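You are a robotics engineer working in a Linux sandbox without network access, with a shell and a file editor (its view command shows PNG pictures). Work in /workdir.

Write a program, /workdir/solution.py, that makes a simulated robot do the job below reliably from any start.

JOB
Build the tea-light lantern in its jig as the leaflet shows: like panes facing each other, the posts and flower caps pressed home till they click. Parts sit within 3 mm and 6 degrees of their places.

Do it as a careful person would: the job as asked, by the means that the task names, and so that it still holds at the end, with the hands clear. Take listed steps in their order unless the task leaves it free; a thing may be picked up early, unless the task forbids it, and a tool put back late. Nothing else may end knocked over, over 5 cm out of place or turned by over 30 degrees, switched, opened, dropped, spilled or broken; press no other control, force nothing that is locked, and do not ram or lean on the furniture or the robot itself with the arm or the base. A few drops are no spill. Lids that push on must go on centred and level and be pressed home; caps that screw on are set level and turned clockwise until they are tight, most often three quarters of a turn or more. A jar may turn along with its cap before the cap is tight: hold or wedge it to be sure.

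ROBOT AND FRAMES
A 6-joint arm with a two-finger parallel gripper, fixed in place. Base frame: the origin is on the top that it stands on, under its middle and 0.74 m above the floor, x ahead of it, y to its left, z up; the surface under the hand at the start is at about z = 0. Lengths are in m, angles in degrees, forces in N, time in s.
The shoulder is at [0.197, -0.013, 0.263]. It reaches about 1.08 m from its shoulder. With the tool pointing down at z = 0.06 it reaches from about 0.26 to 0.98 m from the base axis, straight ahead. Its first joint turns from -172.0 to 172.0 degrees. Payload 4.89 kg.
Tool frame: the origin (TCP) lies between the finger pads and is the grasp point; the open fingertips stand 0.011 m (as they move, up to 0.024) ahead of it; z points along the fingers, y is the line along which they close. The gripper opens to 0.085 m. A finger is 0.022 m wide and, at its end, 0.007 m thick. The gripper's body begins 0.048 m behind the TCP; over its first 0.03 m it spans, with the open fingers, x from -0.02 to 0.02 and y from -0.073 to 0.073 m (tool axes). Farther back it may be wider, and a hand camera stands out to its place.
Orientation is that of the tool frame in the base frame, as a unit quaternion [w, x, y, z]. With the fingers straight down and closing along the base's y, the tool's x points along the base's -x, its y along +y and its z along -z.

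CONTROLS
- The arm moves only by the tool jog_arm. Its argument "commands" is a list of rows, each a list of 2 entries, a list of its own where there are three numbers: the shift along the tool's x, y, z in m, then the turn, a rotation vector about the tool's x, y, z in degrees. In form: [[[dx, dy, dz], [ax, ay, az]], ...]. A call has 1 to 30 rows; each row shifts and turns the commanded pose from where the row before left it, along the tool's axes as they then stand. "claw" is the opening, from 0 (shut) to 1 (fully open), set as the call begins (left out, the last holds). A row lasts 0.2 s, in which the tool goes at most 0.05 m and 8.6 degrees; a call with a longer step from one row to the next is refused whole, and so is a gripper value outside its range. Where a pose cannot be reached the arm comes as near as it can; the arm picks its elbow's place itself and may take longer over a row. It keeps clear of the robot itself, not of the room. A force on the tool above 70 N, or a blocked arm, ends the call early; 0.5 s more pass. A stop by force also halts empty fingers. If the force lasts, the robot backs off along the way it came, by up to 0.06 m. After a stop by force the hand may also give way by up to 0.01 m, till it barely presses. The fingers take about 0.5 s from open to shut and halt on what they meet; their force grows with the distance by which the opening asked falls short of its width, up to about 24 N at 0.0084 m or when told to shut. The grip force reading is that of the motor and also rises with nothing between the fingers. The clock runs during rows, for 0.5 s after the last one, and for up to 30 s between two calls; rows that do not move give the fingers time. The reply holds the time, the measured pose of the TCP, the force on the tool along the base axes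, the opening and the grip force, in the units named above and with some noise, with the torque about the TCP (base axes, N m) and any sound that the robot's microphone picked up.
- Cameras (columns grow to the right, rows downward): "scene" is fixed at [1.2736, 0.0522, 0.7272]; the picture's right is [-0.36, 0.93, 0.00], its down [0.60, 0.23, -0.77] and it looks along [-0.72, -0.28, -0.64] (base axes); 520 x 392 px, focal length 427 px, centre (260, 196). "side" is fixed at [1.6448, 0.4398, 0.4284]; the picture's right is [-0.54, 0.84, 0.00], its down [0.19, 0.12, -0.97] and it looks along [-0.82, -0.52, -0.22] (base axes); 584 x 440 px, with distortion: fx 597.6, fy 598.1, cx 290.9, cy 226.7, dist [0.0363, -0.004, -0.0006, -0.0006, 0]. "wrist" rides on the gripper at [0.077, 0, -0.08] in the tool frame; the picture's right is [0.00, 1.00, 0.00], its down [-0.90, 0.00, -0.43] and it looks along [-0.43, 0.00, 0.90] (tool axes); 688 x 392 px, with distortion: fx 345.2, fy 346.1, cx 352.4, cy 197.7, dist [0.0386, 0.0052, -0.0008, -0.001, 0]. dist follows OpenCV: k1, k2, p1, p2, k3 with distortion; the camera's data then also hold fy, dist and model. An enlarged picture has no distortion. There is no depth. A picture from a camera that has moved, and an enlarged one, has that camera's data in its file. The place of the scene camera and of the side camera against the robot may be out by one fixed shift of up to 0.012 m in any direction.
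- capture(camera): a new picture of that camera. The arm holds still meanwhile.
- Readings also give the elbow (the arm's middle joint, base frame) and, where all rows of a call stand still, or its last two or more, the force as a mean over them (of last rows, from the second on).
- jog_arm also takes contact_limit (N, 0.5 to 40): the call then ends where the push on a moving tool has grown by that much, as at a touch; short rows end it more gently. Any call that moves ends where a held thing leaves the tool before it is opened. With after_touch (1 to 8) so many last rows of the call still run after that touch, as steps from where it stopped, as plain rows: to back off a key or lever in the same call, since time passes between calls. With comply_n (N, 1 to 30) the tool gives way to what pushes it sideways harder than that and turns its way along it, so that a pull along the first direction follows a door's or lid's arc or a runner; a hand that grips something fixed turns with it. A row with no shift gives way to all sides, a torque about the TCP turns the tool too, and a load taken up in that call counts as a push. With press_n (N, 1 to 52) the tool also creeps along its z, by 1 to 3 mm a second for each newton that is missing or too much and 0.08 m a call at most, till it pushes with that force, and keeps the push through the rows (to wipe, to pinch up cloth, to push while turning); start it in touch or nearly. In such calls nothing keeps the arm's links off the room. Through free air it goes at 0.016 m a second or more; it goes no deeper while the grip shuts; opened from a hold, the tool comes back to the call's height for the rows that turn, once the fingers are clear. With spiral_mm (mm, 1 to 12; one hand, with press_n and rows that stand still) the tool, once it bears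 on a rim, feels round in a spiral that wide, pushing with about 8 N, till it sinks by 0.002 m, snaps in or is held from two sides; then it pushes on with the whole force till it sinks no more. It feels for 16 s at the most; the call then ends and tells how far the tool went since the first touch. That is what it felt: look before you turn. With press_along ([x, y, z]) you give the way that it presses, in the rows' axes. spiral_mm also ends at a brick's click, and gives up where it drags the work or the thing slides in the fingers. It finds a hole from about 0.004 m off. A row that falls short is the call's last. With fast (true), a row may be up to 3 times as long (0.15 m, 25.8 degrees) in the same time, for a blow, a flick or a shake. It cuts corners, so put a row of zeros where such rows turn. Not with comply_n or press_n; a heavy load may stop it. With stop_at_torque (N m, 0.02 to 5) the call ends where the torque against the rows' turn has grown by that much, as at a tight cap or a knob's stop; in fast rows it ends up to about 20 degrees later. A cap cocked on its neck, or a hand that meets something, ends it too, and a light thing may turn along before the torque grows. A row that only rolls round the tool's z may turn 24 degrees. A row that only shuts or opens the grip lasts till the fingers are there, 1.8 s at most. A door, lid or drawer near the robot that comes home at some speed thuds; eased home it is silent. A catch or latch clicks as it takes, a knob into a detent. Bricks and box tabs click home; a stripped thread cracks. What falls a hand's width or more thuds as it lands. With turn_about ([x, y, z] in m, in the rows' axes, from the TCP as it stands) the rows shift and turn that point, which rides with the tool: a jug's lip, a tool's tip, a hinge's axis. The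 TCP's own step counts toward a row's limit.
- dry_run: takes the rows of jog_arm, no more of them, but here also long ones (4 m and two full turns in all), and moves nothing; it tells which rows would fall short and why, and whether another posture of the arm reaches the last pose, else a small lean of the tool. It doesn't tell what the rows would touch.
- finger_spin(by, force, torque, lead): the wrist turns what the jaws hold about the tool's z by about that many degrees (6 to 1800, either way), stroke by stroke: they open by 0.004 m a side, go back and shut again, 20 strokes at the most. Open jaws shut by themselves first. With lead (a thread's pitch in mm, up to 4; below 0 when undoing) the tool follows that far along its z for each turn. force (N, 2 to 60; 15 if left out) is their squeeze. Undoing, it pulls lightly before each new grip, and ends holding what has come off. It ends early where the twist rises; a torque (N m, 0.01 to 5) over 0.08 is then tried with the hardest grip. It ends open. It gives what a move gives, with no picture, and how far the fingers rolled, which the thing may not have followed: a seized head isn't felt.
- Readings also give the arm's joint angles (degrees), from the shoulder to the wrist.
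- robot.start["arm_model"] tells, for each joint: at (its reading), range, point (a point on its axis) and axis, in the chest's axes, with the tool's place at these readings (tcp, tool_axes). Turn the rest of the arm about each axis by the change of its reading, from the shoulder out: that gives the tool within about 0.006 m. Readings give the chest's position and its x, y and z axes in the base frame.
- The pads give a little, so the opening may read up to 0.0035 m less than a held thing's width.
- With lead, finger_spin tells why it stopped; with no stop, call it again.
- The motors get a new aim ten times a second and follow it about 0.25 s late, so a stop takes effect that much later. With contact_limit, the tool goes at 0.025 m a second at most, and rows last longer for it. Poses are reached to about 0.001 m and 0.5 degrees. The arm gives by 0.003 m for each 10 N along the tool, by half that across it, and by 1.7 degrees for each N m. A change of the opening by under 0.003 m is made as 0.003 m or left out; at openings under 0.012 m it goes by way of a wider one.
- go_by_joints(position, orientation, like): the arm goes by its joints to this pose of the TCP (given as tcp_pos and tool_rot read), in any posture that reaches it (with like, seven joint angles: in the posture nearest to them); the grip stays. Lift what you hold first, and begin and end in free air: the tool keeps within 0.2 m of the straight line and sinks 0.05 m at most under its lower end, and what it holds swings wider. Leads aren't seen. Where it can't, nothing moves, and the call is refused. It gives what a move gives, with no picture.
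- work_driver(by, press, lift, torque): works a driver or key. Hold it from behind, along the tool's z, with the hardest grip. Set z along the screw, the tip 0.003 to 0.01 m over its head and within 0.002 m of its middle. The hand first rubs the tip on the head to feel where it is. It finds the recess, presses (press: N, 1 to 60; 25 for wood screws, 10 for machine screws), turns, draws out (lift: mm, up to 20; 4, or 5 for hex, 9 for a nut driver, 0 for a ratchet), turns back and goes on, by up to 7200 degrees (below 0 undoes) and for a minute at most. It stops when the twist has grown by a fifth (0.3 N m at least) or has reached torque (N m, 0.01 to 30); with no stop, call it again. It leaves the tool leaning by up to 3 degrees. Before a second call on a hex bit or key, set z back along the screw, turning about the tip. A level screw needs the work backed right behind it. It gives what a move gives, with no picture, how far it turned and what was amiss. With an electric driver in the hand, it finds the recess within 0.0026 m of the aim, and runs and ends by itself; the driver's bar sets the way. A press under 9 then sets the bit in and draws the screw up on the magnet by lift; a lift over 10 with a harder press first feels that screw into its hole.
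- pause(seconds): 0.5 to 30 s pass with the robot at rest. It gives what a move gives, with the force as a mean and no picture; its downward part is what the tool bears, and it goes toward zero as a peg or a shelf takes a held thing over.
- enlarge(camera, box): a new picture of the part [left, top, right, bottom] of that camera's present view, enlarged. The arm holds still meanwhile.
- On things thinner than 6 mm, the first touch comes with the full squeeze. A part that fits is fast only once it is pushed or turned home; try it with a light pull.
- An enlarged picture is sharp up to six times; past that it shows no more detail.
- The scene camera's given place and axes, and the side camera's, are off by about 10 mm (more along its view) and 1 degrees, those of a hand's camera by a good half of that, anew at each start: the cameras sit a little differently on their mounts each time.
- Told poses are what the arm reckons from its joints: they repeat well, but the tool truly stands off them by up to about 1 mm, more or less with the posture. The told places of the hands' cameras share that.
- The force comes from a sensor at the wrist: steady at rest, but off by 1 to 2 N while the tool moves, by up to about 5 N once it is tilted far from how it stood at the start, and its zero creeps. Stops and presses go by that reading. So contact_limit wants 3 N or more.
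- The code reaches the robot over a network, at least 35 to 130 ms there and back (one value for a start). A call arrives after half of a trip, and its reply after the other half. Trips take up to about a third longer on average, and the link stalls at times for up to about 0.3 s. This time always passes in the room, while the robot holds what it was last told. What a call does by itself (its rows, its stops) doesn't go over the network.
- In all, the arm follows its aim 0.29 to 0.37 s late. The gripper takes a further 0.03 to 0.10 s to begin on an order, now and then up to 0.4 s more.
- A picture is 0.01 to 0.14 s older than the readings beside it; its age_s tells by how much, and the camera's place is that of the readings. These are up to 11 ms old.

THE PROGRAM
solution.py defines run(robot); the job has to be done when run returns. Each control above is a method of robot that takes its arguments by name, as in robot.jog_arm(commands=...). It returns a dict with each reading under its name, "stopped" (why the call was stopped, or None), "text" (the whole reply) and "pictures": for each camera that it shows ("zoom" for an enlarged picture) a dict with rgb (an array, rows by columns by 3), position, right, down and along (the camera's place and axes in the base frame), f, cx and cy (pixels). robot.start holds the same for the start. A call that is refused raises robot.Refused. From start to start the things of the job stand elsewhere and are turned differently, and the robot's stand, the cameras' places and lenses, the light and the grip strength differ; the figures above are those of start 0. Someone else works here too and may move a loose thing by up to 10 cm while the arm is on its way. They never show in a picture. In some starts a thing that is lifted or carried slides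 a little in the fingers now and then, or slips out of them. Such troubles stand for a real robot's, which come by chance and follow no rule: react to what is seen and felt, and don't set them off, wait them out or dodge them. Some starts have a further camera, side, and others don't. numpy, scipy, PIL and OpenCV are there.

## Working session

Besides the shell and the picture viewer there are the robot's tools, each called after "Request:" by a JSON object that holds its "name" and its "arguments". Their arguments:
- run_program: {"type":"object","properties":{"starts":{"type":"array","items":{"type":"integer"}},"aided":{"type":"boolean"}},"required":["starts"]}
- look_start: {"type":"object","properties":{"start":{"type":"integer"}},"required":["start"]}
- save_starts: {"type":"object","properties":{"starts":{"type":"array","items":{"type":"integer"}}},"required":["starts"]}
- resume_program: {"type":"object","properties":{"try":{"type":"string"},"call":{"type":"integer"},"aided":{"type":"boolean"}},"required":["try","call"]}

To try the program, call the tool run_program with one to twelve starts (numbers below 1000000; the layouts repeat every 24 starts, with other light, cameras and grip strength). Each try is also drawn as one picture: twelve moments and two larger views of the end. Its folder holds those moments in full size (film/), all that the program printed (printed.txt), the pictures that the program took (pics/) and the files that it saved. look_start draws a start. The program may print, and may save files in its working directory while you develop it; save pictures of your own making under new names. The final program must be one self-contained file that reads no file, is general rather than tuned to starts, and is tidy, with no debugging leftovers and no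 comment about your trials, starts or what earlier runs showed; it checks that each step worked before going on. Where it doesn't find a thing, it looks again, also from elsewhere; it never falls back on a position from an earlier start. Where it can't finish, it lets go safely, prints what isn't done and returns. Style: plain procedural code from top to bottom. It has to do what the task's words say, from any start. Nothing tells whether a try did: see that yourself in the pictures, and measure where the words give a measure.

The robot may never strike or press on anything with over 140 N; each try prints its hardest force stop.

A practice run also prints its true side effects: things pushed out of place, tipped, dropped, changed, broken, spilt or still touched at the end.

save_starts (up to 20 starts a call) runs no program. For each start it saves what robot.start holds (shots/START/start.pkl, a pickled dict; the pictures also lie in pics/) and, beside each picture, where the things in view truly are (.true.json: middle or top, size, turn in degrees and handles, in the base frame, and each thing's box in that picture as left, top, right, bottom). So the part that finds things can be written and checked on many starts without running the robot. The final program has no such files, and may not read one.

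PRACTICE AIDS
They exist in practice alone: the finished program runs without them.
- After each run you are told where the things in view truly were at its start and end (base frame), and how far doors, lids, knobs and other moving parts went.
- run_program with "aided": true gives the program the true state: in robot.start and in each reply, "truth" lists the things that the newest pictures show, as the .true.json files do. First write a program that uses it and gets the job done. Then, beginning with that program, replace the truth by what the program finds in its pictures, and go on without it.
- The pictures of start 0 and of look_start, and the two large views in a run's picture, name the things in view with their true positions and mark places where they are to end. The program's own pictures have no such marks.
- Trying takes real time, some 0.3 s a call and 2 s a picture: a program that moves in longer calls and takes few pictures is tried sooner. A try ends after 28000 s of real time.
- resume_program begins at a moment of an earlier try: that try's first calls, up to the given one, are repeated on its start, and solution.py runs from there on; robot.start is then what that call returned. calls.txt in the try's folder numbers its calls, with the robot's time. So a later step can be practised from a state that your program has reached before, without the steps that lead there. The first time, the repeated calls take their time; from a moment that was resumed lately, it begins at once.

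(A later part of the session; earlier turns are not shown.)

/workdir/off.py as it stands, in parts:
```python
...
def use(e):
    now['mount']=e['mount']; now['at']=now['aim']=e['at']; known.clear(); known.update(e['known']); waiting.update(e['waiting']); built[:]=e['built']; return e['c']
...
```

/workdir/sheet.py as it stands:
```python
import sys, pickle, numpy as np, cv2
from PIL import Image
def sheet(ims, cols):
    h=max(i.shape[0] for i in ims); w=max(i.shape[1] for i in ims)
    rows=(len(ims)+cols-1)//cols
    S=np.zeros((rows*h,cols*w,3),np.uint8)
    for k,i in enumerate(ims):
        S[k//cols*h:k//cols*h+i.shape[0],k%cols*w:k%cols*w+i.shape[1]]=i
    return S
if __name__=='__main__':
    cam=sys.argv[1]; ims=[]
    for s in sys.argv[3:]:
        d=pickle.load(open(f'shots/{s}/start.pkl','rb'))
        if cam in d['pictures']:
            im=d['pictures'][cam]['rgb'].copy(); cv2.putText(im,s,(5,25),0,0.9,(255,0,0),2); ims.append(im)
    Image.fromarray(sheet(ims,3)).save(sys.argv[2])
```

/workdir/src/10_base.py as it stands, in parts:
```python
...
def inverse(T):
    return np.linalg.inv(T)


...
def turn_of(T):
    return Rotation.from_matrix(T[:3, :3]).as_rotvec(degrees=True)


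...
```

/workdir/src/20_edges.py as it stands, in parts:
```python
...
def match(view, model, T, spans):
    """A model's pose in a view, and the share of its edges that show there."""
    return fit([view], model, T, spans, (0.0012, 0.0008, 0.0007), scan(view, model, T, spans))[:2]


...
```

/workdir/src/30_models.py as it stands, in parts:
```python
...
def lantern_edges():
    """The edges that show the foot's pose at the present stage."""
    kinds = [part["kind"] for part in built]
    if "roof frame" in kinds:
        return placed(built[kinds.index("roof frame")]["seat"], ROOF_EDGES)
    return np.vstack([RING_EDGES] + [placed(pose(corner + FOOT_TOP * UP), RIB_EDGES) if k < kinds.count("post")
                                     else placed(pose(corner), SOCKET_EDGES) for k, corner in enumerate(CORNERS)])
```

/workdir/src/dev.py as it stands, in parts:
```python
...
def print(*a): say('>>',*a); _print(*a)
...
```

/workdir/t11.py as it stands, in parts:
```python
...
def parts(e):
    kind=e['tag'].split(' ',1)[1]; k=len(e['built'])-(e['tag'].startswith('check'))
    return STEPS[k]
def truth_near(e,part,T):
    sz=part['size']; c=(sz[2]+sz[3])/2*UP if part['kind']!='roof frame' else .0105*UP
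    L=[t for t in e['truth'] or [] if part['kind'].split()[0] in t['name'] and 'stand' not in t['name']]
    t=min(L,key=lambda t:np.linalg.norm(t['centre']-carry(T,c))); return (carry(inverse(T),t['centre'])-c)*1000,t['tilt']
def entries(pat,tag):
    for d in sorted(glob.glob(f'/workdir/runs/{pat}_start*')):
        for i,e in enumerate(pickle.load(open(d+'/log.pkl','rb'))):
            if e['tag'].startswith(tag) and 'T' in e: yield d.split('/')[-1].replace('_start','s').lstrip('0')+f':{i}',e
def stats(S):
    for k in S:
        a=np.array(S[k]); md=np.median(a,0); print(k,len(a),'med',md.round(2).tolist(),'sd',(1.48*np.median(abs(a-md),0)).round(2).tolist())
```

```bash
cd /workdir && ls && cat t11.py t12.py off.py sim.py rep.py
```

```text
__pycache__
ed.py
exp.py
k10.pkl
last.sh
lay.py
layouts.pkl
lib0.py
m6_cam.npy
m6_tcp.npy
mk.sh
off.py
pics
rep.py
roof2.json
runs
sh.py
sheet.py
shots
sim.py
solution.py
src
src_v0
start0
t1.py
t10.py
t11.py
t12.py
t2.py
t3.py
t4.py
t5.py
t6.py
t7.py
t8.py
t9.py
tab.py
vis0.py
from off import *
import collections,sys
np.set_printoptions(suppress=True,precision=1)
def parts(e):
    kind=e['tag'].split(' ',1)[1]; k=len(e['built'])-(e['tag'].startswith('check'))
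    return STEPS[k]
def truth_near(e,part,T):
    sz=part['size']; c=(sz[2]+sz[3])/2*UP if part['kind']!='roof frame' else .0105*UP
    L=[t for t in e['truth'] or [] if part['kind'].split()[0] in t['name'] and 'stand' not in t['name']]
    t=min(L,key=lambda t:np.linalg.norm(t['centre']-carry(T,c))); return (carry(inverse(T),t['centre'])-c)*1000,t['tilt']
def entries(pat,tag):
    for d in sorted(glob.glob(f'/workdir/runs/{pat}_start*')):
        for i,e in enumerate(pickle.load(open(d+'/log.pkl','rb'))):
            if e['tag'].startswith(tag) and 'T' in e: yield d.split('/')[-1].replace('_start','s').lstrip('0')+f':{i}',e
def stats(S):
    for k in S:
        a=np.array(S[k]); md=np.median(a,0); print(k,len(a),'med',md.round(2).tolist(),'sd',(1.48*np.median(abs(a-md),0)).round(2).tolist())
from t11 import *
import time
S=collections.defaultdict(list)
SP={'post':(.9,.9,10,.4,7,1),'pane':(.5,.5,10,.3,7,.5),'roof frame':(2,1,6,5,3,.5),'cap':(3,2,6,15,20,0),'cup':(3,1,6,5,15,0),'tea light':(3,1,6,5,15,0)}
for name,e in entries('01[78]','measure_load'):
    part=parts(e); k=part['kind']; v=use(e); B=e['at']@e['load'][1]
    piv=pose((0,(inverse(e['load'][1]))[1,3],min(part['low']+.015,part['size'][3]/2 if k not in('post','pane') else 1)))
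    model=part['edges'] if k!='pane' else np.vstack([part['edges'][:60],part['corners']])
    t0=time.time(); F,s=match(v,placed(inverse(piv),model),B@piv,SP[k]); D=inverse(B@piv)@F; F=F@inverse(piv); dt=time.time()-t0
    err,tilt=truth_near(e,part,F); S[k].append([*D[:3,3]*1000,*turn_of(D),*err,s,dt])
    if abs(err[:2]).max()>1.7 or abs(err[2]-.3)>2 or abs(D[:3,3]).max()>.002 or abs(turn_of(D)).max()>1.2 or s<.5: print(name,k,D[:3,3]*1000,turn_of(D),round(s,2),'err',err,tilt)
stats(S)
import glob,sys,pickle
exec(''.join(open(f).read() for f in sorted(glob.glob('/workdir/src/[0-9]*.py'))))
from sheet import sheet
from PIL import Image
def folder(run):
    r,_,s=str(run).partition('s'); return glob.glob(f'/workdir/runs/{int(r):03d}_start{s or chr(42)}')[0]
def load(run): return pickle.load(open(folder(run)+'/log.pkl','rb'))
def ps(T): return f"{(T[:3,3]*1000).round(2).tolist()} {turn_of(T).round(2).tolist()}"
def use(e):
    now['mount']=e['mount']; now['at']=now['aim']=e['at']; known.clear(); known.update(e['known']); waiting.update(e['waiting']); built[:]=e['built']; return e['c']
def draw(v,T,E,k=1,col=(0,255,0),im=None):
    if im is None: im=cv2.resize(v['rgb'],None,fx=k,fy=k,interpolation=cv2.INTER_CUBIC)
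    if E.shape[1]>12: E=placed(T,E); P=E[:,:3]; P=P[np.sum(E[:,9:12]*(lens(v)[:3,3]-P),1)>=0]
    else: P=carry(T,E)
    for x,y in (project(v,P)+.5)*k-.5:
        if abs(x)<1e4 and abs(y)<1e4: cv2.circle(im,(int(round(x*16)),int(round(y*16))),14,col,-1,cv2.LINE_AA,4)
    return im
def show(ims,cols=2,w=1400):
    S=sheet(ims,cols)
    if S.shape[1]>w: S=cv2.resize(S,None,fx=w/S.shape[1],fy=w/S.shape[1],interpolation=cv2.INTER_AREA)
    Image.fromarray(S).save('/workdir/pics/a.png')
def dims(V,make,p0,T,free='xyc',reaches=(.002,.001,.0007)):
    p=np.array(p0,float); ax=['xyzabc'.index(c) for c in free]
    for reach in reaches:
        F=[find_edges(v,lens(v),placed(T,make(*p)),reach) for v in V]
        def mv(x):
            c=np.zeros(6); c[ax]=x[:len(ax)]; return T@pose(c[:3]/1000,c[3:]),p+x[len(ax):]/1000
        def f(x):
            M,q=mv(x); E=make(*q)
            return np.concatenate([np.sum((project(v,carry(M,E[r,:3]))-px)*a,1)/sc*1000 for v,(r,px,a,sc,_) in zip(V,F)]+[.01*x])
        r=least_squares(f,np.zeros(len(ax)+len(p)),loss='cauchy',f_scale=.2); T,p=mv(r.x)
    return T,(p*1000).round(2),np.mean(abs(r.fun)<.3).round(2)
def pic(e,tag=''):
    v=use(e); im=draw(v,e['found'],e['model']) if 'found' in e else v['rgb'].copy()
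    cv2.putText(im,f"{tag} {e['tag']}",(5,20),0,0.6,(255,0,0),2); return im
if __name__=='__main__':
    ims=[]; cols=int(sys.argv[1])
    for a in sys.argv[2:]:
        if ':' in a: r,a=a.split(':'); L=load(r)
        ims.append(pic(L[int(a)],f'{r}:{a}'))
    show(ims,cols)
"""offline planner test: kinematics only"""
import sys,pickle,numpy as np,time
from off import *
import off
G=globals()
exec(''.join(open(f).read() for f in sorted(glob.glob('/workdir/src/[0-9]*.py'))))
np.set_printoptions(suppress=True,precision=3)
def layouts():
    try: return pickle.load(open('layouts.pkl','rb'))
    except FileNotFoundError: pass
    import tab; out={}
    for s in range(24):
        d=pickle.load(open(f'shots/{s}/start.pkl','rb')); TT=tab.truth(s); known.clear(); now['scene']=view_of(d['pictures']['scene']); waiting.update({kind: SLOTS.get(kind, np.zeros((1, 3))) for kind in PARTS})
        guess('foot'); [guess(n) for n in wanted()]; sh=[]
        for n,tn in [('cup','brass cup'),('tea light','pink tea light'),('post','corner post'),('pane','pane'),('roof frame','roof frame'),('cap','flower cap')]:
            L=[t for t in TT if tn in t['name']]; c=np.mean([t['centre'] for t in L],0)*[1,1,0]
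            if n in known and n!='pane': sh.append(c-known[n][:3,3])
            known[n]=pose(c,L[0]['yaw']*UP) if n=='pane' else pose(c,turn_of(known[n]))
        for n in('foot','leaflet'): known[n]=shifted(known[n],np.median(sh,0))
        out[s]=(dict(known),{k:v for k,v in d.items() if k!='pictures'})
    pickle.dump(out,open('layouts.pkl','wb')); return out
LL=layouts()
class Robot:
    class Refused(Exception): pass
    def __init__(s,d): s.start=d; w,x,y,z=d['tool_rot']; s.T=pose(d['tcp_pos'],Rotation.from_quat([x,y,z,w]).as_rotvec(degrees=True)); s.w=.085; s.t=0; s.worst={}
    def jog_arm(s,commands,claw=None,contact_limit=None,press_n=None,**k):
        for sh,tu in commands:
            assert np.linalg.norm(sh)<=.05 and np.linalg.norm(tu)<=8.6
            s.T=s.T@pose(sh,tu); s.t+=.2 if not contact_limit else max(.2,np.linalg.norm(sh)/.025)
            p=posture(s.T); b=obstacles(); r=room(s.T,hand_balls(s.w),b)
            if 'foot' in known and 'leaflet' in known: s.worst['wall']=min(s.worst.get('wall',9),r[2:4].min())
            s.worst['smin']=min(s.worst.get('smin',9),p[2]); s.worst['smax']=max(s.worst.get('smax',0),p[2]); s.worst['roll']=max(s.worst.get('roll',0),abs(p[1]))
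        s.t+=.6
        if claw is not None: s.w=max(claw*.0852,now['part']['width'] if claw==0 else 0)
        q=Rotation.from_matrix(s.T[:3,:3]).as_quat()
        return dict(tcp_pos=s.T[:3,3],tool_rot=[q[3],*q[:3]],gripper_width=s.w,stopped='touch' if contact_limit==4 else None,heard='snap' if press_n else None)
def snap(*a,**k): return {}
def guess(name): known[name]=TRUE[name]; return True
def measure(model,T,*a,**k): return T,1.0
def fit(views,model,T,*a,**k): return T,1.0,np.eye(4)
def visible(*a): return 1.0
def search(view,look,period,near,radius):
    f=sys._getframe(1).f_locals; return TRUE[f['other']],0.9*(f['other']==f['name'])
def colour_at(slot): return 'orange' if slot[0]*slot[1]>0 else 'blue'
_install=install
def install(part): now['part']=part; _install(part)
_choose=choose_grip
def choose_grip(part):
    n,T,g=_choose(part); TILTS.append(round(np.degrees(np.arcsin(g[0,2])))); return n,T,g
_way_to=way_to
def way_to(goal,balls):
    try: return _way_to(goal,balls)
    except Trouble:
        start,boxes=now['aim'],obstacles(); print('  start',start[:3,3],start[:3,2],np.round(posture(start)[:3],2),'goal',goal[:3,3],goal[:3,2],np.round(posture(goal)[:3],2))
        ends = [(T, room(T, balls, boxes), (carry(T, balls[:, :3])[:, 2] - balls[:, 3]).min()) for T in (start, goal)]
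        for height in np.arange(.17,.4,.08):
            A, B = (within_reach(raised(T, max(0, height - lowest))) for T, _, lowest in ends); way = line(start, A) + arc(A, B, 0) + line(B, goal)
            M=np.array([room(T, balls, boxes) - np.minimum(0.025, np.minimum(*(free + 0.2 * gap(T, end) for end, free, _ in ends))) + 0.003 for T in way])
            print('   h',round(height,2),len(way),[(int(b),int(M[:,b].argmin()),round(float(M[:,b].min()),3)) for b in np.flatnonzero(M.min(0)<0)])
        raise
if __name__=='__main__':
    for s in map(int,sys.argv[1:]):
        TRUE,d=LL[s%24]; TRUE=dict(TRUE); TILTS=[]; r=Robot(d); t0=time.time(); sys.stdout.write(f'{s} ')
        run(r); print('   ',round(r.t),'s',{k:round(float(v),3) for k,v in r.worst.items()},TILTS,round(time.time()-t0))
"""compact report of runs: anomalies only"""
import sys,re,glob
for d in sorted(glob.glob(f'/workdir/runs/{int(sys.argv[1]):03d}_start*'),key=lambda d:int(d.split('start')[1])):
    if len(sys.argv)>2 and d.split('start')[1] not in sys.argv[2:]: continue
    print('==',d.split('/')[-1]); kind=''; drop=0
    try: lines=open(d+'/out.txt').read().split('\n')
    except FileNotFoundError: continue
    for l in lines:
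        m=re.match(r'\s*\d+ (cup|tea light|post|pane|roof frame|cap) ?(\w*)$',l)
        if m: kind=m.group(1)[:4]; continue
        show='>>' in l or 'Error' in l or ('!' in l and 'snap' not in l and 'sank' not in l) or 'DROP' in l or 'spiral' in l or drop>0 or 'NOTE' in l
        drop=2 if 'DROP' in l else drop-1
        m=re.search(r'#\d+ (pick|measure_load|check|measure_lantern) (\[.*?\]) (\[.*?\]) ([\d.]+)(?:.*true-est (\[.*?\]) t(\d+))?',l)
        if m:
            p,r,s=eval(m.group(2)),eval(m.group(3)),float(m.group(4)); t=eval(m.group(5)) if m.group(5) else [0,0,0]
            mx=lambda a:max(map(abs,a))
            if m.group(1)=='pick': show|=s<.55 or mx(t)>2.2 or mx(p)>4
            if m.group(1)=='measure_load': show|=s<.55 or mx(t[:2])>2.2 or abs(t[2])>3.5 or mx(p)>2.5 or mx(r)>1.3
            if m.group(1)=='check': show|=s<.35 or mx(p)>1.6
            if m.group(1)=='measure_lantern': show|=mx(p)>1.2 or s<.25
        m=re.search(r'#\d+ look \w+ +([\d.]+)',l)
        if m: show|=float(m.group(1))<.66
        m=re.search(r'set_in touch \w+ (\[.*?\])',l)
        if m and kind!='post': show|=eval(m.group(1))[2]>3.5
        if re.search(r'press_home (28|36)',l): show=True
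        if show: print(kind,re.sub(r' +',' ',l.replace(', ',','))[:170])
```

View /workdir/start0/pics/000_scene.png

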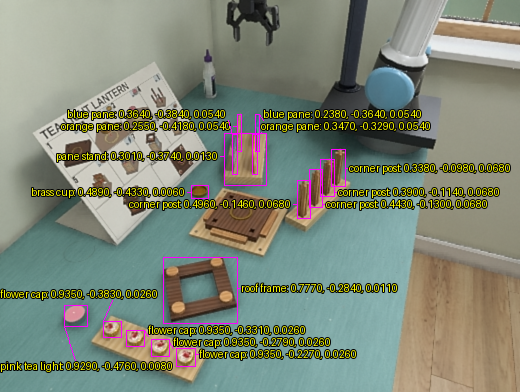

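```bash
cd /workdir && cat > t13.py <<'E'
from t11 import *
import time
S=collections.defaultdict(list)
SP={'post':(6,6,0,0,0,5),'pane':(6,6,0,2.5,0,5),'roof frame':(6,6,0,0,0,4),'cap':(6,6,0,0,0,0),'cup':(8,8,0,0,0,0),'tea light':(8,8,0,0,0,0)}
for name,e in entries('01[78]','pick'):
    part=parts(e); k=part['kind']; v=use(e); B=e['T']
    t0=time.time(); F,s=match(v,part['edges'],B,SP[k]); D=inverse(B)@F; dt=time.time()-t0
    err,tilt=truth_near(e,part,F); S[k].append([*D[:3,3]*1000,*turn_of(D),*err,s,dt])
    O=inverse(e['found'])@F
    if abs(err[:2]).max()>1.9 or abs(O[:3,3]).max()>.0007 or abs(turn_of(O)).max()>1. or s<.5: print(name,k,D[:3,3]*1000,turn_of(D),round(s,2),'err',err,tilt,'old',O[:3,3]*1000,turn_of(O),round(e['share'],2))
stats(S)
S=collections.defaultdict(list)
for name,e in entries('01[78]','check'):
    part=parts(e); k=part['kind']; v=use(e); B=e['T']
    t0=time.time(); F,s=match(v,part['edges'],B,(8,8,0,0,0,0)); D=inverse(B)@F; dt=time.time()-t0
    S[k].append([*D[:2,3]*1000,s,dt])
    O=inverse(e['found'])@F
    if abs(D[:3,3]).max()>.0015 or abs(O[:3,3]).max()>.0007  or s<.4: print(name,k,D[:3,3]*1000,round(s,2),'old',O[:3,3]*1000,turn_of(O),round(e['share'],2))
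stats(S)
S=collections.defaultdict(list)
for name,e in entries('01[78]','measure_lantern'):
    part=parts(e); k=part['kind']; v=use(e); B=e['T']
    t0=time.time(); F,s=match(v,lantern_edges(),B,(2,2,0,0,0,1)); D=inverse(B)@F; dt=time.time()-t0
    S[k].append([*D[:2,3]*1000,turn_of(D)[2],s,dt])
    O=inverse(e['found'])@F
    if abs(D[:3,3]).max()>.001 or abs(O[:3,3]).max()>.0005  or s<.3: print(name,k,D[:3,3]*1000,turn_of(D),round(s,2),'old',O[:3,3]*1000,turn_of(O),round(e['share'],2))
stats(S)
E
time python3 t13.py
```

```text
17s1:57 pane [ 0.1 -1.4  0. ] [-1.4  0.   0.3] 0.62 err [ 0.3 -0.   0. ] 2 old [0.1 0.9 0. ] [ 0.6 -0.   0.3] 0.75
17s5:13 cup [ 0. -0.  0.] [ 0.  0. -0.] 0.0 err [ 9.3 65.8  0.5] 0 old [ 0. -0.  0.] [ 0.  0. -0.] 0.0
18s3:19 tea light [ 0. -0.  0.] [ 0.  0. -0.] 0.0 err [85.8  3.1  0. ] 0 old [ 0. -0.  0.] [ 0.  0. -0.] 0.0
18s3:51 pane [1.3 1.  0. ] [-0.3 -0.  -0. ] 1.0 err [ 0.3 -1.6 -0. ] 2 old [-0.  -1.9  0. ] [-1.1 -0.  -0. ] 1.0
18s3:56 pane [ 0.6 -1.2  0. ] [0.8 0.  0.1] 0.84 err [ 1.  -1.2  0. ] 0 old [-0.1 -1.4  0.3] [-0.9  0.   0. ] 0.86
18s6:41 post [-0.7 -0.3  0. ] [ 0.   0.  -0.3] 0.81 err [ 0.5 -2.   0.5] 0 old [0. 0. 0.] [0. 0. 0.] 0.83
18s6:51 pane [-0.3  1.3  0. ] [1.7 0.  0. ] 0.78 err [ 0.9 -0.9  0. ] 2 old [-0.3 -2.3  0.7] [-1.4 -0.  -0.1] 0.84
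18s7:13 cup [0. 0. 0.] [0. 0. 0.] 0.0 err [24.1 82.8  0.5] 0 old [0. 0. 0.] [0. 0. 0.] 0.0
18s9:86 cap [0. 0. 0.] [ 0.  0. -0.] 0.0 err [ 49.8 -13.4  -0. ] 0 old [0. 0. 0.] [ 0.  0. -0.] 0.0
18s9:88 cap [-0. -0.  0.] [0. 0. 0.] 0.0 err [ 50.7 -13.9   0. ] 0 old [-0. -0.  0.] [0. 0. 0.] 0.0
cup 14 med [-0.03, -0.18, 0.0, 0.0, 0.0, 0.0, 0.03, 0.23, 0.5, 0.88, 0.02] sd [0.31, 0.28, 0.0, 0.0, 0.0, 0.0, 0.88, 0.59, 0.0, 0.05, 0.0]
tea light 13 med [0.07, -0.03, 0.0, 0.0, 0.0, 0.0, 0.04, -0.02, 0.0, 1.0, 0.02] sd [0.34, 0.38, 0.0, 0.0, 0.0, 0.0, 0.52, 0.37, 0.0, 0.0, 0.0]
post 48 med [0.0, -0.15, 0.0, 0.0, 0.0, -0.04, -0.08, -0.09, 0.5, 0.88, 0.03] sd [0.32, 0.39, 0.0, 0.0, 0.0, 0.18, 0.36, 0.66, 0.0, 0.04, 0.0]
pane 47 med [0.01, -0.46, 0.0, -0.31, -0.0, 0.07, 0.23, -0.01, 0.02, 0.88, 0.13] sd [0.41, 2.26, 0.0, 2.77, 0.0, 0.09, 0.58, 0.66, 0.02, 0.07, 0.01]
roof frame 11 med [-0.07, -0.21, 0.0, 0.0, 0.0, -0.04, -0.15, -0.04, 0.5, 0.69, 0.07] sd [0.58, 0.34, 0.0, 0.0, 0.0, 0.13, 0.5, 0.58, 0.0, 0.04, 0.01]
cap 43 med [-0.28, -0.29, 0.0, 0.0, 0.0, -0.0, -0.11, -0.01, 0.0, 1.0, 0.02] sd [0.71, 0.49, 0.0, 0.0, 0.0, 0.0, 0.48, 0.46, 0.0, 0.0, 0.0]
17s1:50 pane [-1.   0.3  0. ] 0.53 old [-1.6  0.   0. ] [ 0.  0. -0.] 0.58
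17s1:55 pane [-1.2  0.4  0. ] 0.67 old [-1.6  0.   0. ] [0. 0. 0.] 0.5
17s5:51 pane [ 0.4 -0.   0. ] 0.56 old [ 1.7 -0.   0. ] [ 0.  0. -0.] 0.56
18s10:82 cap [-4.4  0.1  0. ] 0.35 old [-3.5  0.   0. ] [ 0.  0. -0.] 0.2
18s3:64 pane [3.8 0.3 0. ] 0.77 old [ 3.8 -0.   0. ] [0. 0. 0.] 0.63
18s4:53 pane [-1.2 -0.4  0. ] 0.44 old [-1.7  0.   0. ] [ 0.  0. -0.] 0.56
18s6:54 pane [ 3.1 -0.8  0. ] 0.38 old [ 2.6 -0.   0. ] [ 0.  0. -0.] 0.45
18s7:52 pane [ 0.8 -0.1  0. ] 0.45 old [ 1.7 -0.   0. ] [ 0.  0. -0.] 0.45
18s8:51 pane [-0.4  0.2  0. ] 0.33 old [0. 0. 0.] [ 0.  0. -0.] 0.33
cup 12 med [-0.1, 0.11, 0.63, 0.02] sd [0.36, 0.36, 0.07, 0.0]
tea light 12 med [-0.37, 0.07, 1.0, 0.02] sd [0.41, 0.28, 0.0, 0.0]
post 48 med [0.48, -0.03, 0.92, 0.02] sd [0.37, 0.36, 0.06, 0.0]
pane 45 med [0.2, 0.0, 0.59, 0.02] sd [0.48, 0.5, 0.12, 0.0]
roof frame 11 med [0.04, -0.28, 0.62, 0.02] sd [0.38, 0.33, 0.1, 0.0]
cap 40 med [0.51, 0.01, 0.98, 0.02] sd [0.46, 0.37, 0.04, 0.0]
17s0:65 roof frame [0.  0.1 0. ] [ 0.   0.  -0.2] 0.15 old [ 0.4 -0.4  0. ] [0.  0.  0.5] 0.14
17s1:64 roof frame [0.3 0.1 0. ] [ 0.   0.  -0.2] 0.16 old [-0.  0.  0.] [0. 0. 0.] 0.16
17s5:25 tea light [-0.  -0.3  0. ] [0.  0.  0.1] 0.28 old [0.1 0.  0. ] [ 0.   0.  -0.2] 0.33
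17s5:70 roof frame [-0.2  0.5  0. ] [ 0.   0.  -0.2] 0.16 old [-0. -0.  0.] [0. 0. 0.] 0.15
18s10:71 roof frame [-0.   0.1  0. ] [0.  0.  0.2] 0.18 old [-0. -0.  0.] [ 0.  0. -0.] 0.18
18s10:81 cap [-0.3 -1.1  0. ] [ 0.   0.  -0.4] 0.65 old [0. 0. 0.] [0. 0. 0.] 0.65
18s11:65 roof frame [-0.2  0.   0. ] [0.  0.  0.3] 0.17 old [-0.2 -0.1  0. ] [ 0.   0.  -0.2] 0.17
18s3:53 pane [ 1.1 -0.3  0. ] [ 0.  0. -0.] 0.43 old [-0.  0.  0.] [0. 0. 0.] 0.42
18s3:58 pane [-1.1 -0.2  0. ] [ 0.   0.  -0.1] 0.62 old [0. 0. 0.] [0. 0. 0.] 0.62
18s3:68 roof frame [0.2 0.3 0. ] [0.  0.  0.4] 0.14 old [ 0. -0.  0.] [ 0.  0. -0.] 0.15
18s4:67 roof frame [-0.   0.1  0. ] [0.  0.  0.3] 0.11 old [-0.2  0.1  0. ] [ 0.   0.  -0.3] 0.11
18s6:68 roof frame [ 0.  -0.4  0. ] [ 0.  0. -0.] 0.11 old [-1.2 -1.1  0. ] [0.  0.  1.6] 0.12
18s7:71 roof frame [-0.   0.1  0. ] [ 0.   0.  -0.1] 0.15 old [0. 0. 0.] [0. 0. 0.] 0.15
18s8:65 roof frame [0.6 0.1 0. ] [ 0.   0.  -0.4] 0.16 old [-0.  0.  0.] [0. 0. 0.] 0.15
18s9:69 roof frame [ 0.3 -0.5  0. ] [ 0.   0.  -0.3] 0.15 old [-0.  0.  0.] [0.  0.  0.1] 0.15
cup 12 med [-0.04, 0.09, -0.1, 0.53, 0.02] sd [0.16, 0.1, 0.06, 0.05, 0.0]
tea light 12 med [0.06, 0.03, 0.11, 0.37, 0.02] sd [0.14, 0.23, 0.13, 0.05, 0.0]
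post 50 med [-0.0, 0.06, -0.01, 0.63, 0.02] sd [0.28, 0.3, 0.16, 0.14, 0.0]
pane 46 med [0.04, -0.01, -0.01, 0.81, 0.02] sd [0.3, 0.28, 0.04, 0.05, 0.0]
roof frame 11 med [0.02, 0.08, -0.06, 0.15, 0.02] sd [0.21, 0.06, 0.31, 0.01, 0.0]
cap 40 med [0.03, -0.07, -0.01, 0.64, 0.02] sd [0.31, 0.4, 0.17, 0.12, 0.0]
real	0m18.355s
user	0m15.944s
sys	0m1.643s
```

```bash
cd /workdir && grep -n -A14 '#59 ' runs/018_start3/out.txt | cut -c1-200; grep -n 'play' solution.py | head -20; python3 off.py 2 18s3:64 18s6:54 18s8:51 18s3:51
```

```text
99:  322   #59 check [-0.7, 0.1, 0.0] [0.0, 0.0, -0.0] 0.72 
100-  322 pane blue
101-  326   #60 look pane 0.84 d2
102-  326   grip 0 [ 306. -942.] tilt 30 roll 29 stretch 0.776 room [ 52.  78. 102.]
103-  329   #61 pick [-0.1, -0.3, 0.0] [2.8, -0.0, 0.0] 0.97 | true-est [-1.3, 0.0, 0.1] t3
104-  339   #62 measure_load [0.0, -0.0, -0.1] [-0.0, 0.4, -0.0] 1.00 | true-est [-1.5, 0.8, -0.6] t0
105-  339   #63 measure_lantern [0.5, 0.2, 0.0] [0.0, 0.0, 0.1] 0.65 
106-  347    set_in touch True [0.1, 0.0, 0.5] 124.2 [0.4, -0.1, 1.0]
107-  350   #64 check [-0.0, 0.3, 0.0] [0.0, 0.0, 0.0] 0.63 
108-  350 roof frame 
109-  353   #65 look roof 0.76 d1, cap 0.81 d2
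110-  353   grip 0 [ 153. -289.] tilt 0 roll 87 stretch 0.225 room [ 3. 34. 93.]
111-  358   #66 pick [-0.9, -0.8, 0.0] [0.0, 0.0, -0.0] 0.74 | true-est [-0.7, -0.4, 0.5] t0
112-  368   #67 measure_load [-0.8, -0.3, 1.4] [-0.6, -0.2, -0.3] 0.77 | true-est [-0.4, -1.0, 0.4] t0
113-  368   #68 measure_lantern [0.2, 0.3, 0.0] [0.0, 0.0, 0.4] 0.15 
413:# play: how far off its seat it may look at the end.  press: the height of its top, if it has to click.
416:                entry=0.0042, short=0.003, lift=0.04, play=0.0013, press=None),
418:                      entry=0.009, short=0.005, lift=0.04, play=0.0028, press=None),
420:                 entry=0.012, short=0.004, lift=0.13, play=0.002, press=PEG_TIP),
422:                 entry=PEG_TIP, short=0.008, lift=0.11, play=0.0025, press=None),
424:                       inset=0.005, entry=0.009, short=0.004, lift=0.04, play=0.0018, press=None),
426:                entry=0.005, short=0.003, lift=0.03, play=0.002, press=0.006)}
833:    """Follow the foot through the play that it has in its jig."""
877:    if share < 0.25 or gap(found, place) > part["play"]:
```

View /workdir/pics/a.png

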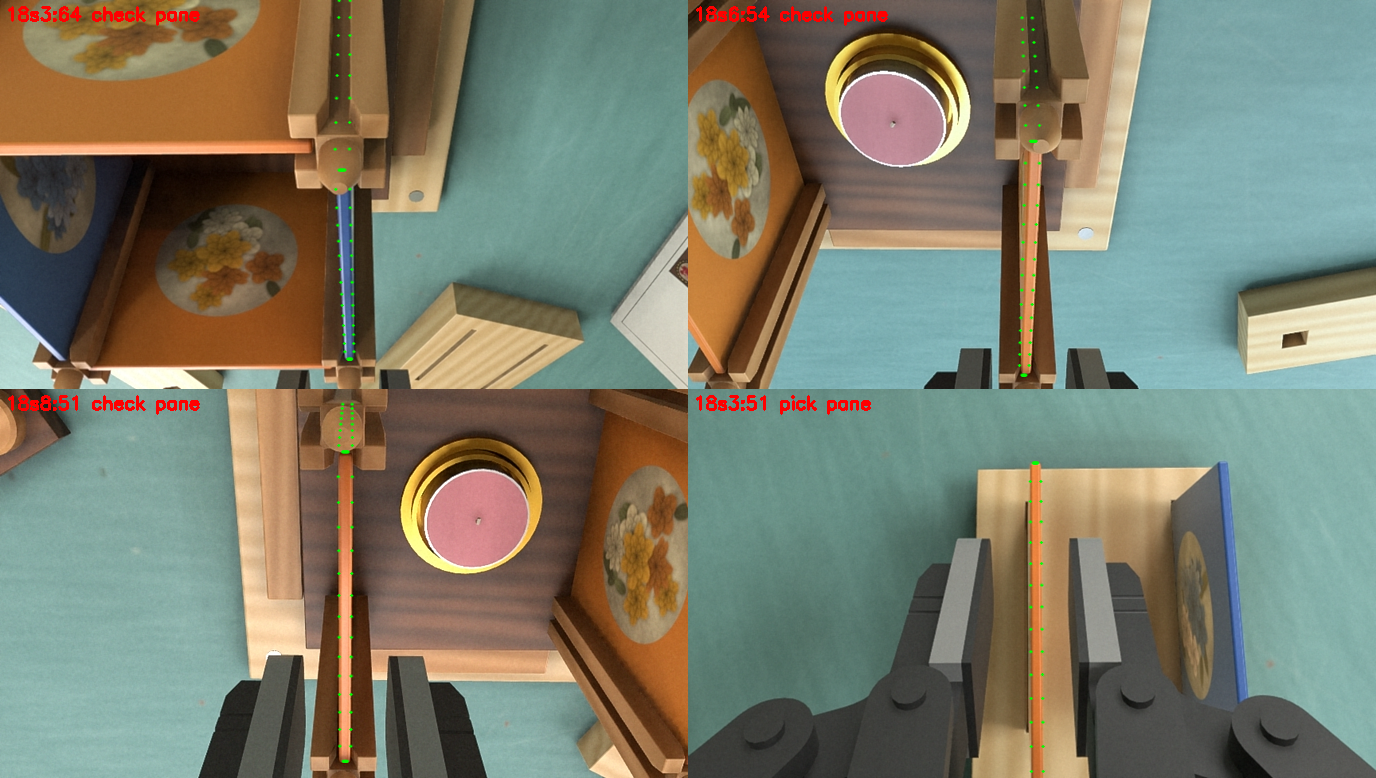

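```bash
cd /workdir && grep -B3 -A4 'left the tool' runs/01[0-9]_*/out.txt | cut -c1-210 | sed 's/runs.//; s/.out.txt//; s/  */ /g' | head -70; grep -h 'gripper_width\|sequence' /dev/null; ls runs | tail -30 | tr '\n' ' '
```

```text
015_start4- 90 #20 look post 0.84 d9, pane 0.58 d7
015_start4- 90 grip 0 [473. -88.] tilt 0 roll -55 stretch 0.312 room [33. 44. 62.]
015_start4- 93 #21 pick [1.6, 2.0, 0.0] [0.0, 0.0, 0.4] 0.92
015_start4: 100 ! None stopped in row 4: the held thing left the tool; the commanded pose is now the measured one
015_start4- 100 >> post: the part slipped out of the fingers
015_start4- 105 #22 look post 0.85 d2
015_start4- 105 grip 2 [ 423. -109.] tilt 0 roll -63 stretch 0.268 room [33. 33. 44.]
015_start4- 107 #23 pick [1.3, 0.0, 0.0] [0.0, 0.0, -0.5] 0.93
--
015_start4- 231 #37 look post 0.89 d2
015_start4- 231 grip 0 [ 324. -157.] tilt -10 roll -73 stretch 0.222 room [ 62. 82. 112.]
015_start4- 234 #38 pick [1.1, 1.2, 0.0] [0.0, 0.0, -0.1] 0.97
015_start4: 242 ! thud stopped in row 1: the held thing left the tool; the commanded pose is now the measured one
015_start4- 242 >> Stopped: the part slipped out of the fingers.
015_start4-cpu 12
--
018_start10- 252 #47 look pane 0.91 d2
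018_start10- 252 grip 0 [ 256. -368.] tilt 0 roll -69 stretch 0.306 room [27. 52. 62.]
018_start10- 255 #48 pick [-0.1, -2.2, 0.0] [-2.1, 0.0, 0.1] 0.94 | true-est [-0.1, 0.8, 0.1] t2
018_start10: 262 ! None stopped in row 3: the held thing left the tool; the commande [0.2555, -0.3697, 0.2118]
018_start10- 262 DROP from [256.0, -371.0, 102.0]
018_start10- 262 [([0.551, -0.238, 0.075], 0), ([0.267, -0.313, 0.054], 2), ([0.255, -0.369, 0.054], 1), ([0.368, -0.392, 0.054], 2), ([0.318, -0.352, 0.013], 0)]
018_start10- 262 [([0.551, -0.238, 0.075], 0), ([0.267, -0.313, 0.054], 2), ([0.255, -0.369, 0.054], 1), ([0.368, -0.392, 0.054], 2), ([0.318, -0.352, 0.013], 0)]
018_start10- 262 >> pane: the part slipped out of the fingers
--
018_start9- 470 #81 look cap 0.84 d1
018_start9- 470 grip 1 [ 937. -317.] tilt 20 roll 47 stretch 0.777 room [ 6. 16. 22.]
018_start9- 473 #82 pick [0.0, -0.8, 0.0] [0.0, 0.0, 0.0] 1.00 | true-est [-0.1, 0.1, 0.0] t0
018_start9: 484 ! thud stopped in row 18: the held thing left the tool; the command [0.5039, -0.3328, 0.2002]
018_start9- 484 DROP from [935.0, -315.0, 45.0]
018_start9- 484 [([0.599, -0.237, 0.144], 0), ([0.503, -0.237, 0.144], 0), ([0.456, -0.388, 0.008], 19), ([0.938, -0.369, 0.026], 0)]
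018_start9- 484 [([0.599, -0.237, 0.144], 0), ([0.503, -0.237, 0.144], 0), ([0.456, -0.388, 0.008], 19), ([0.938, -0.369, 0.026], 0)]
018_start9- 484 >> cap: the part slipped out of the fingers
002_start3 004_start2 005_start2 006_start2 007_start2 008_start2 009_start2 010_start2 011_start2 012_start2 013_start2 014_start2 015_start4 016_start0 016_start1 016_start3 016_start5 017_start0 017_start1 017_start3 017_start5 018_start10 018_start11 018_start3 018_start4 018_start6 018_start7 018_start8 018_start9 
```

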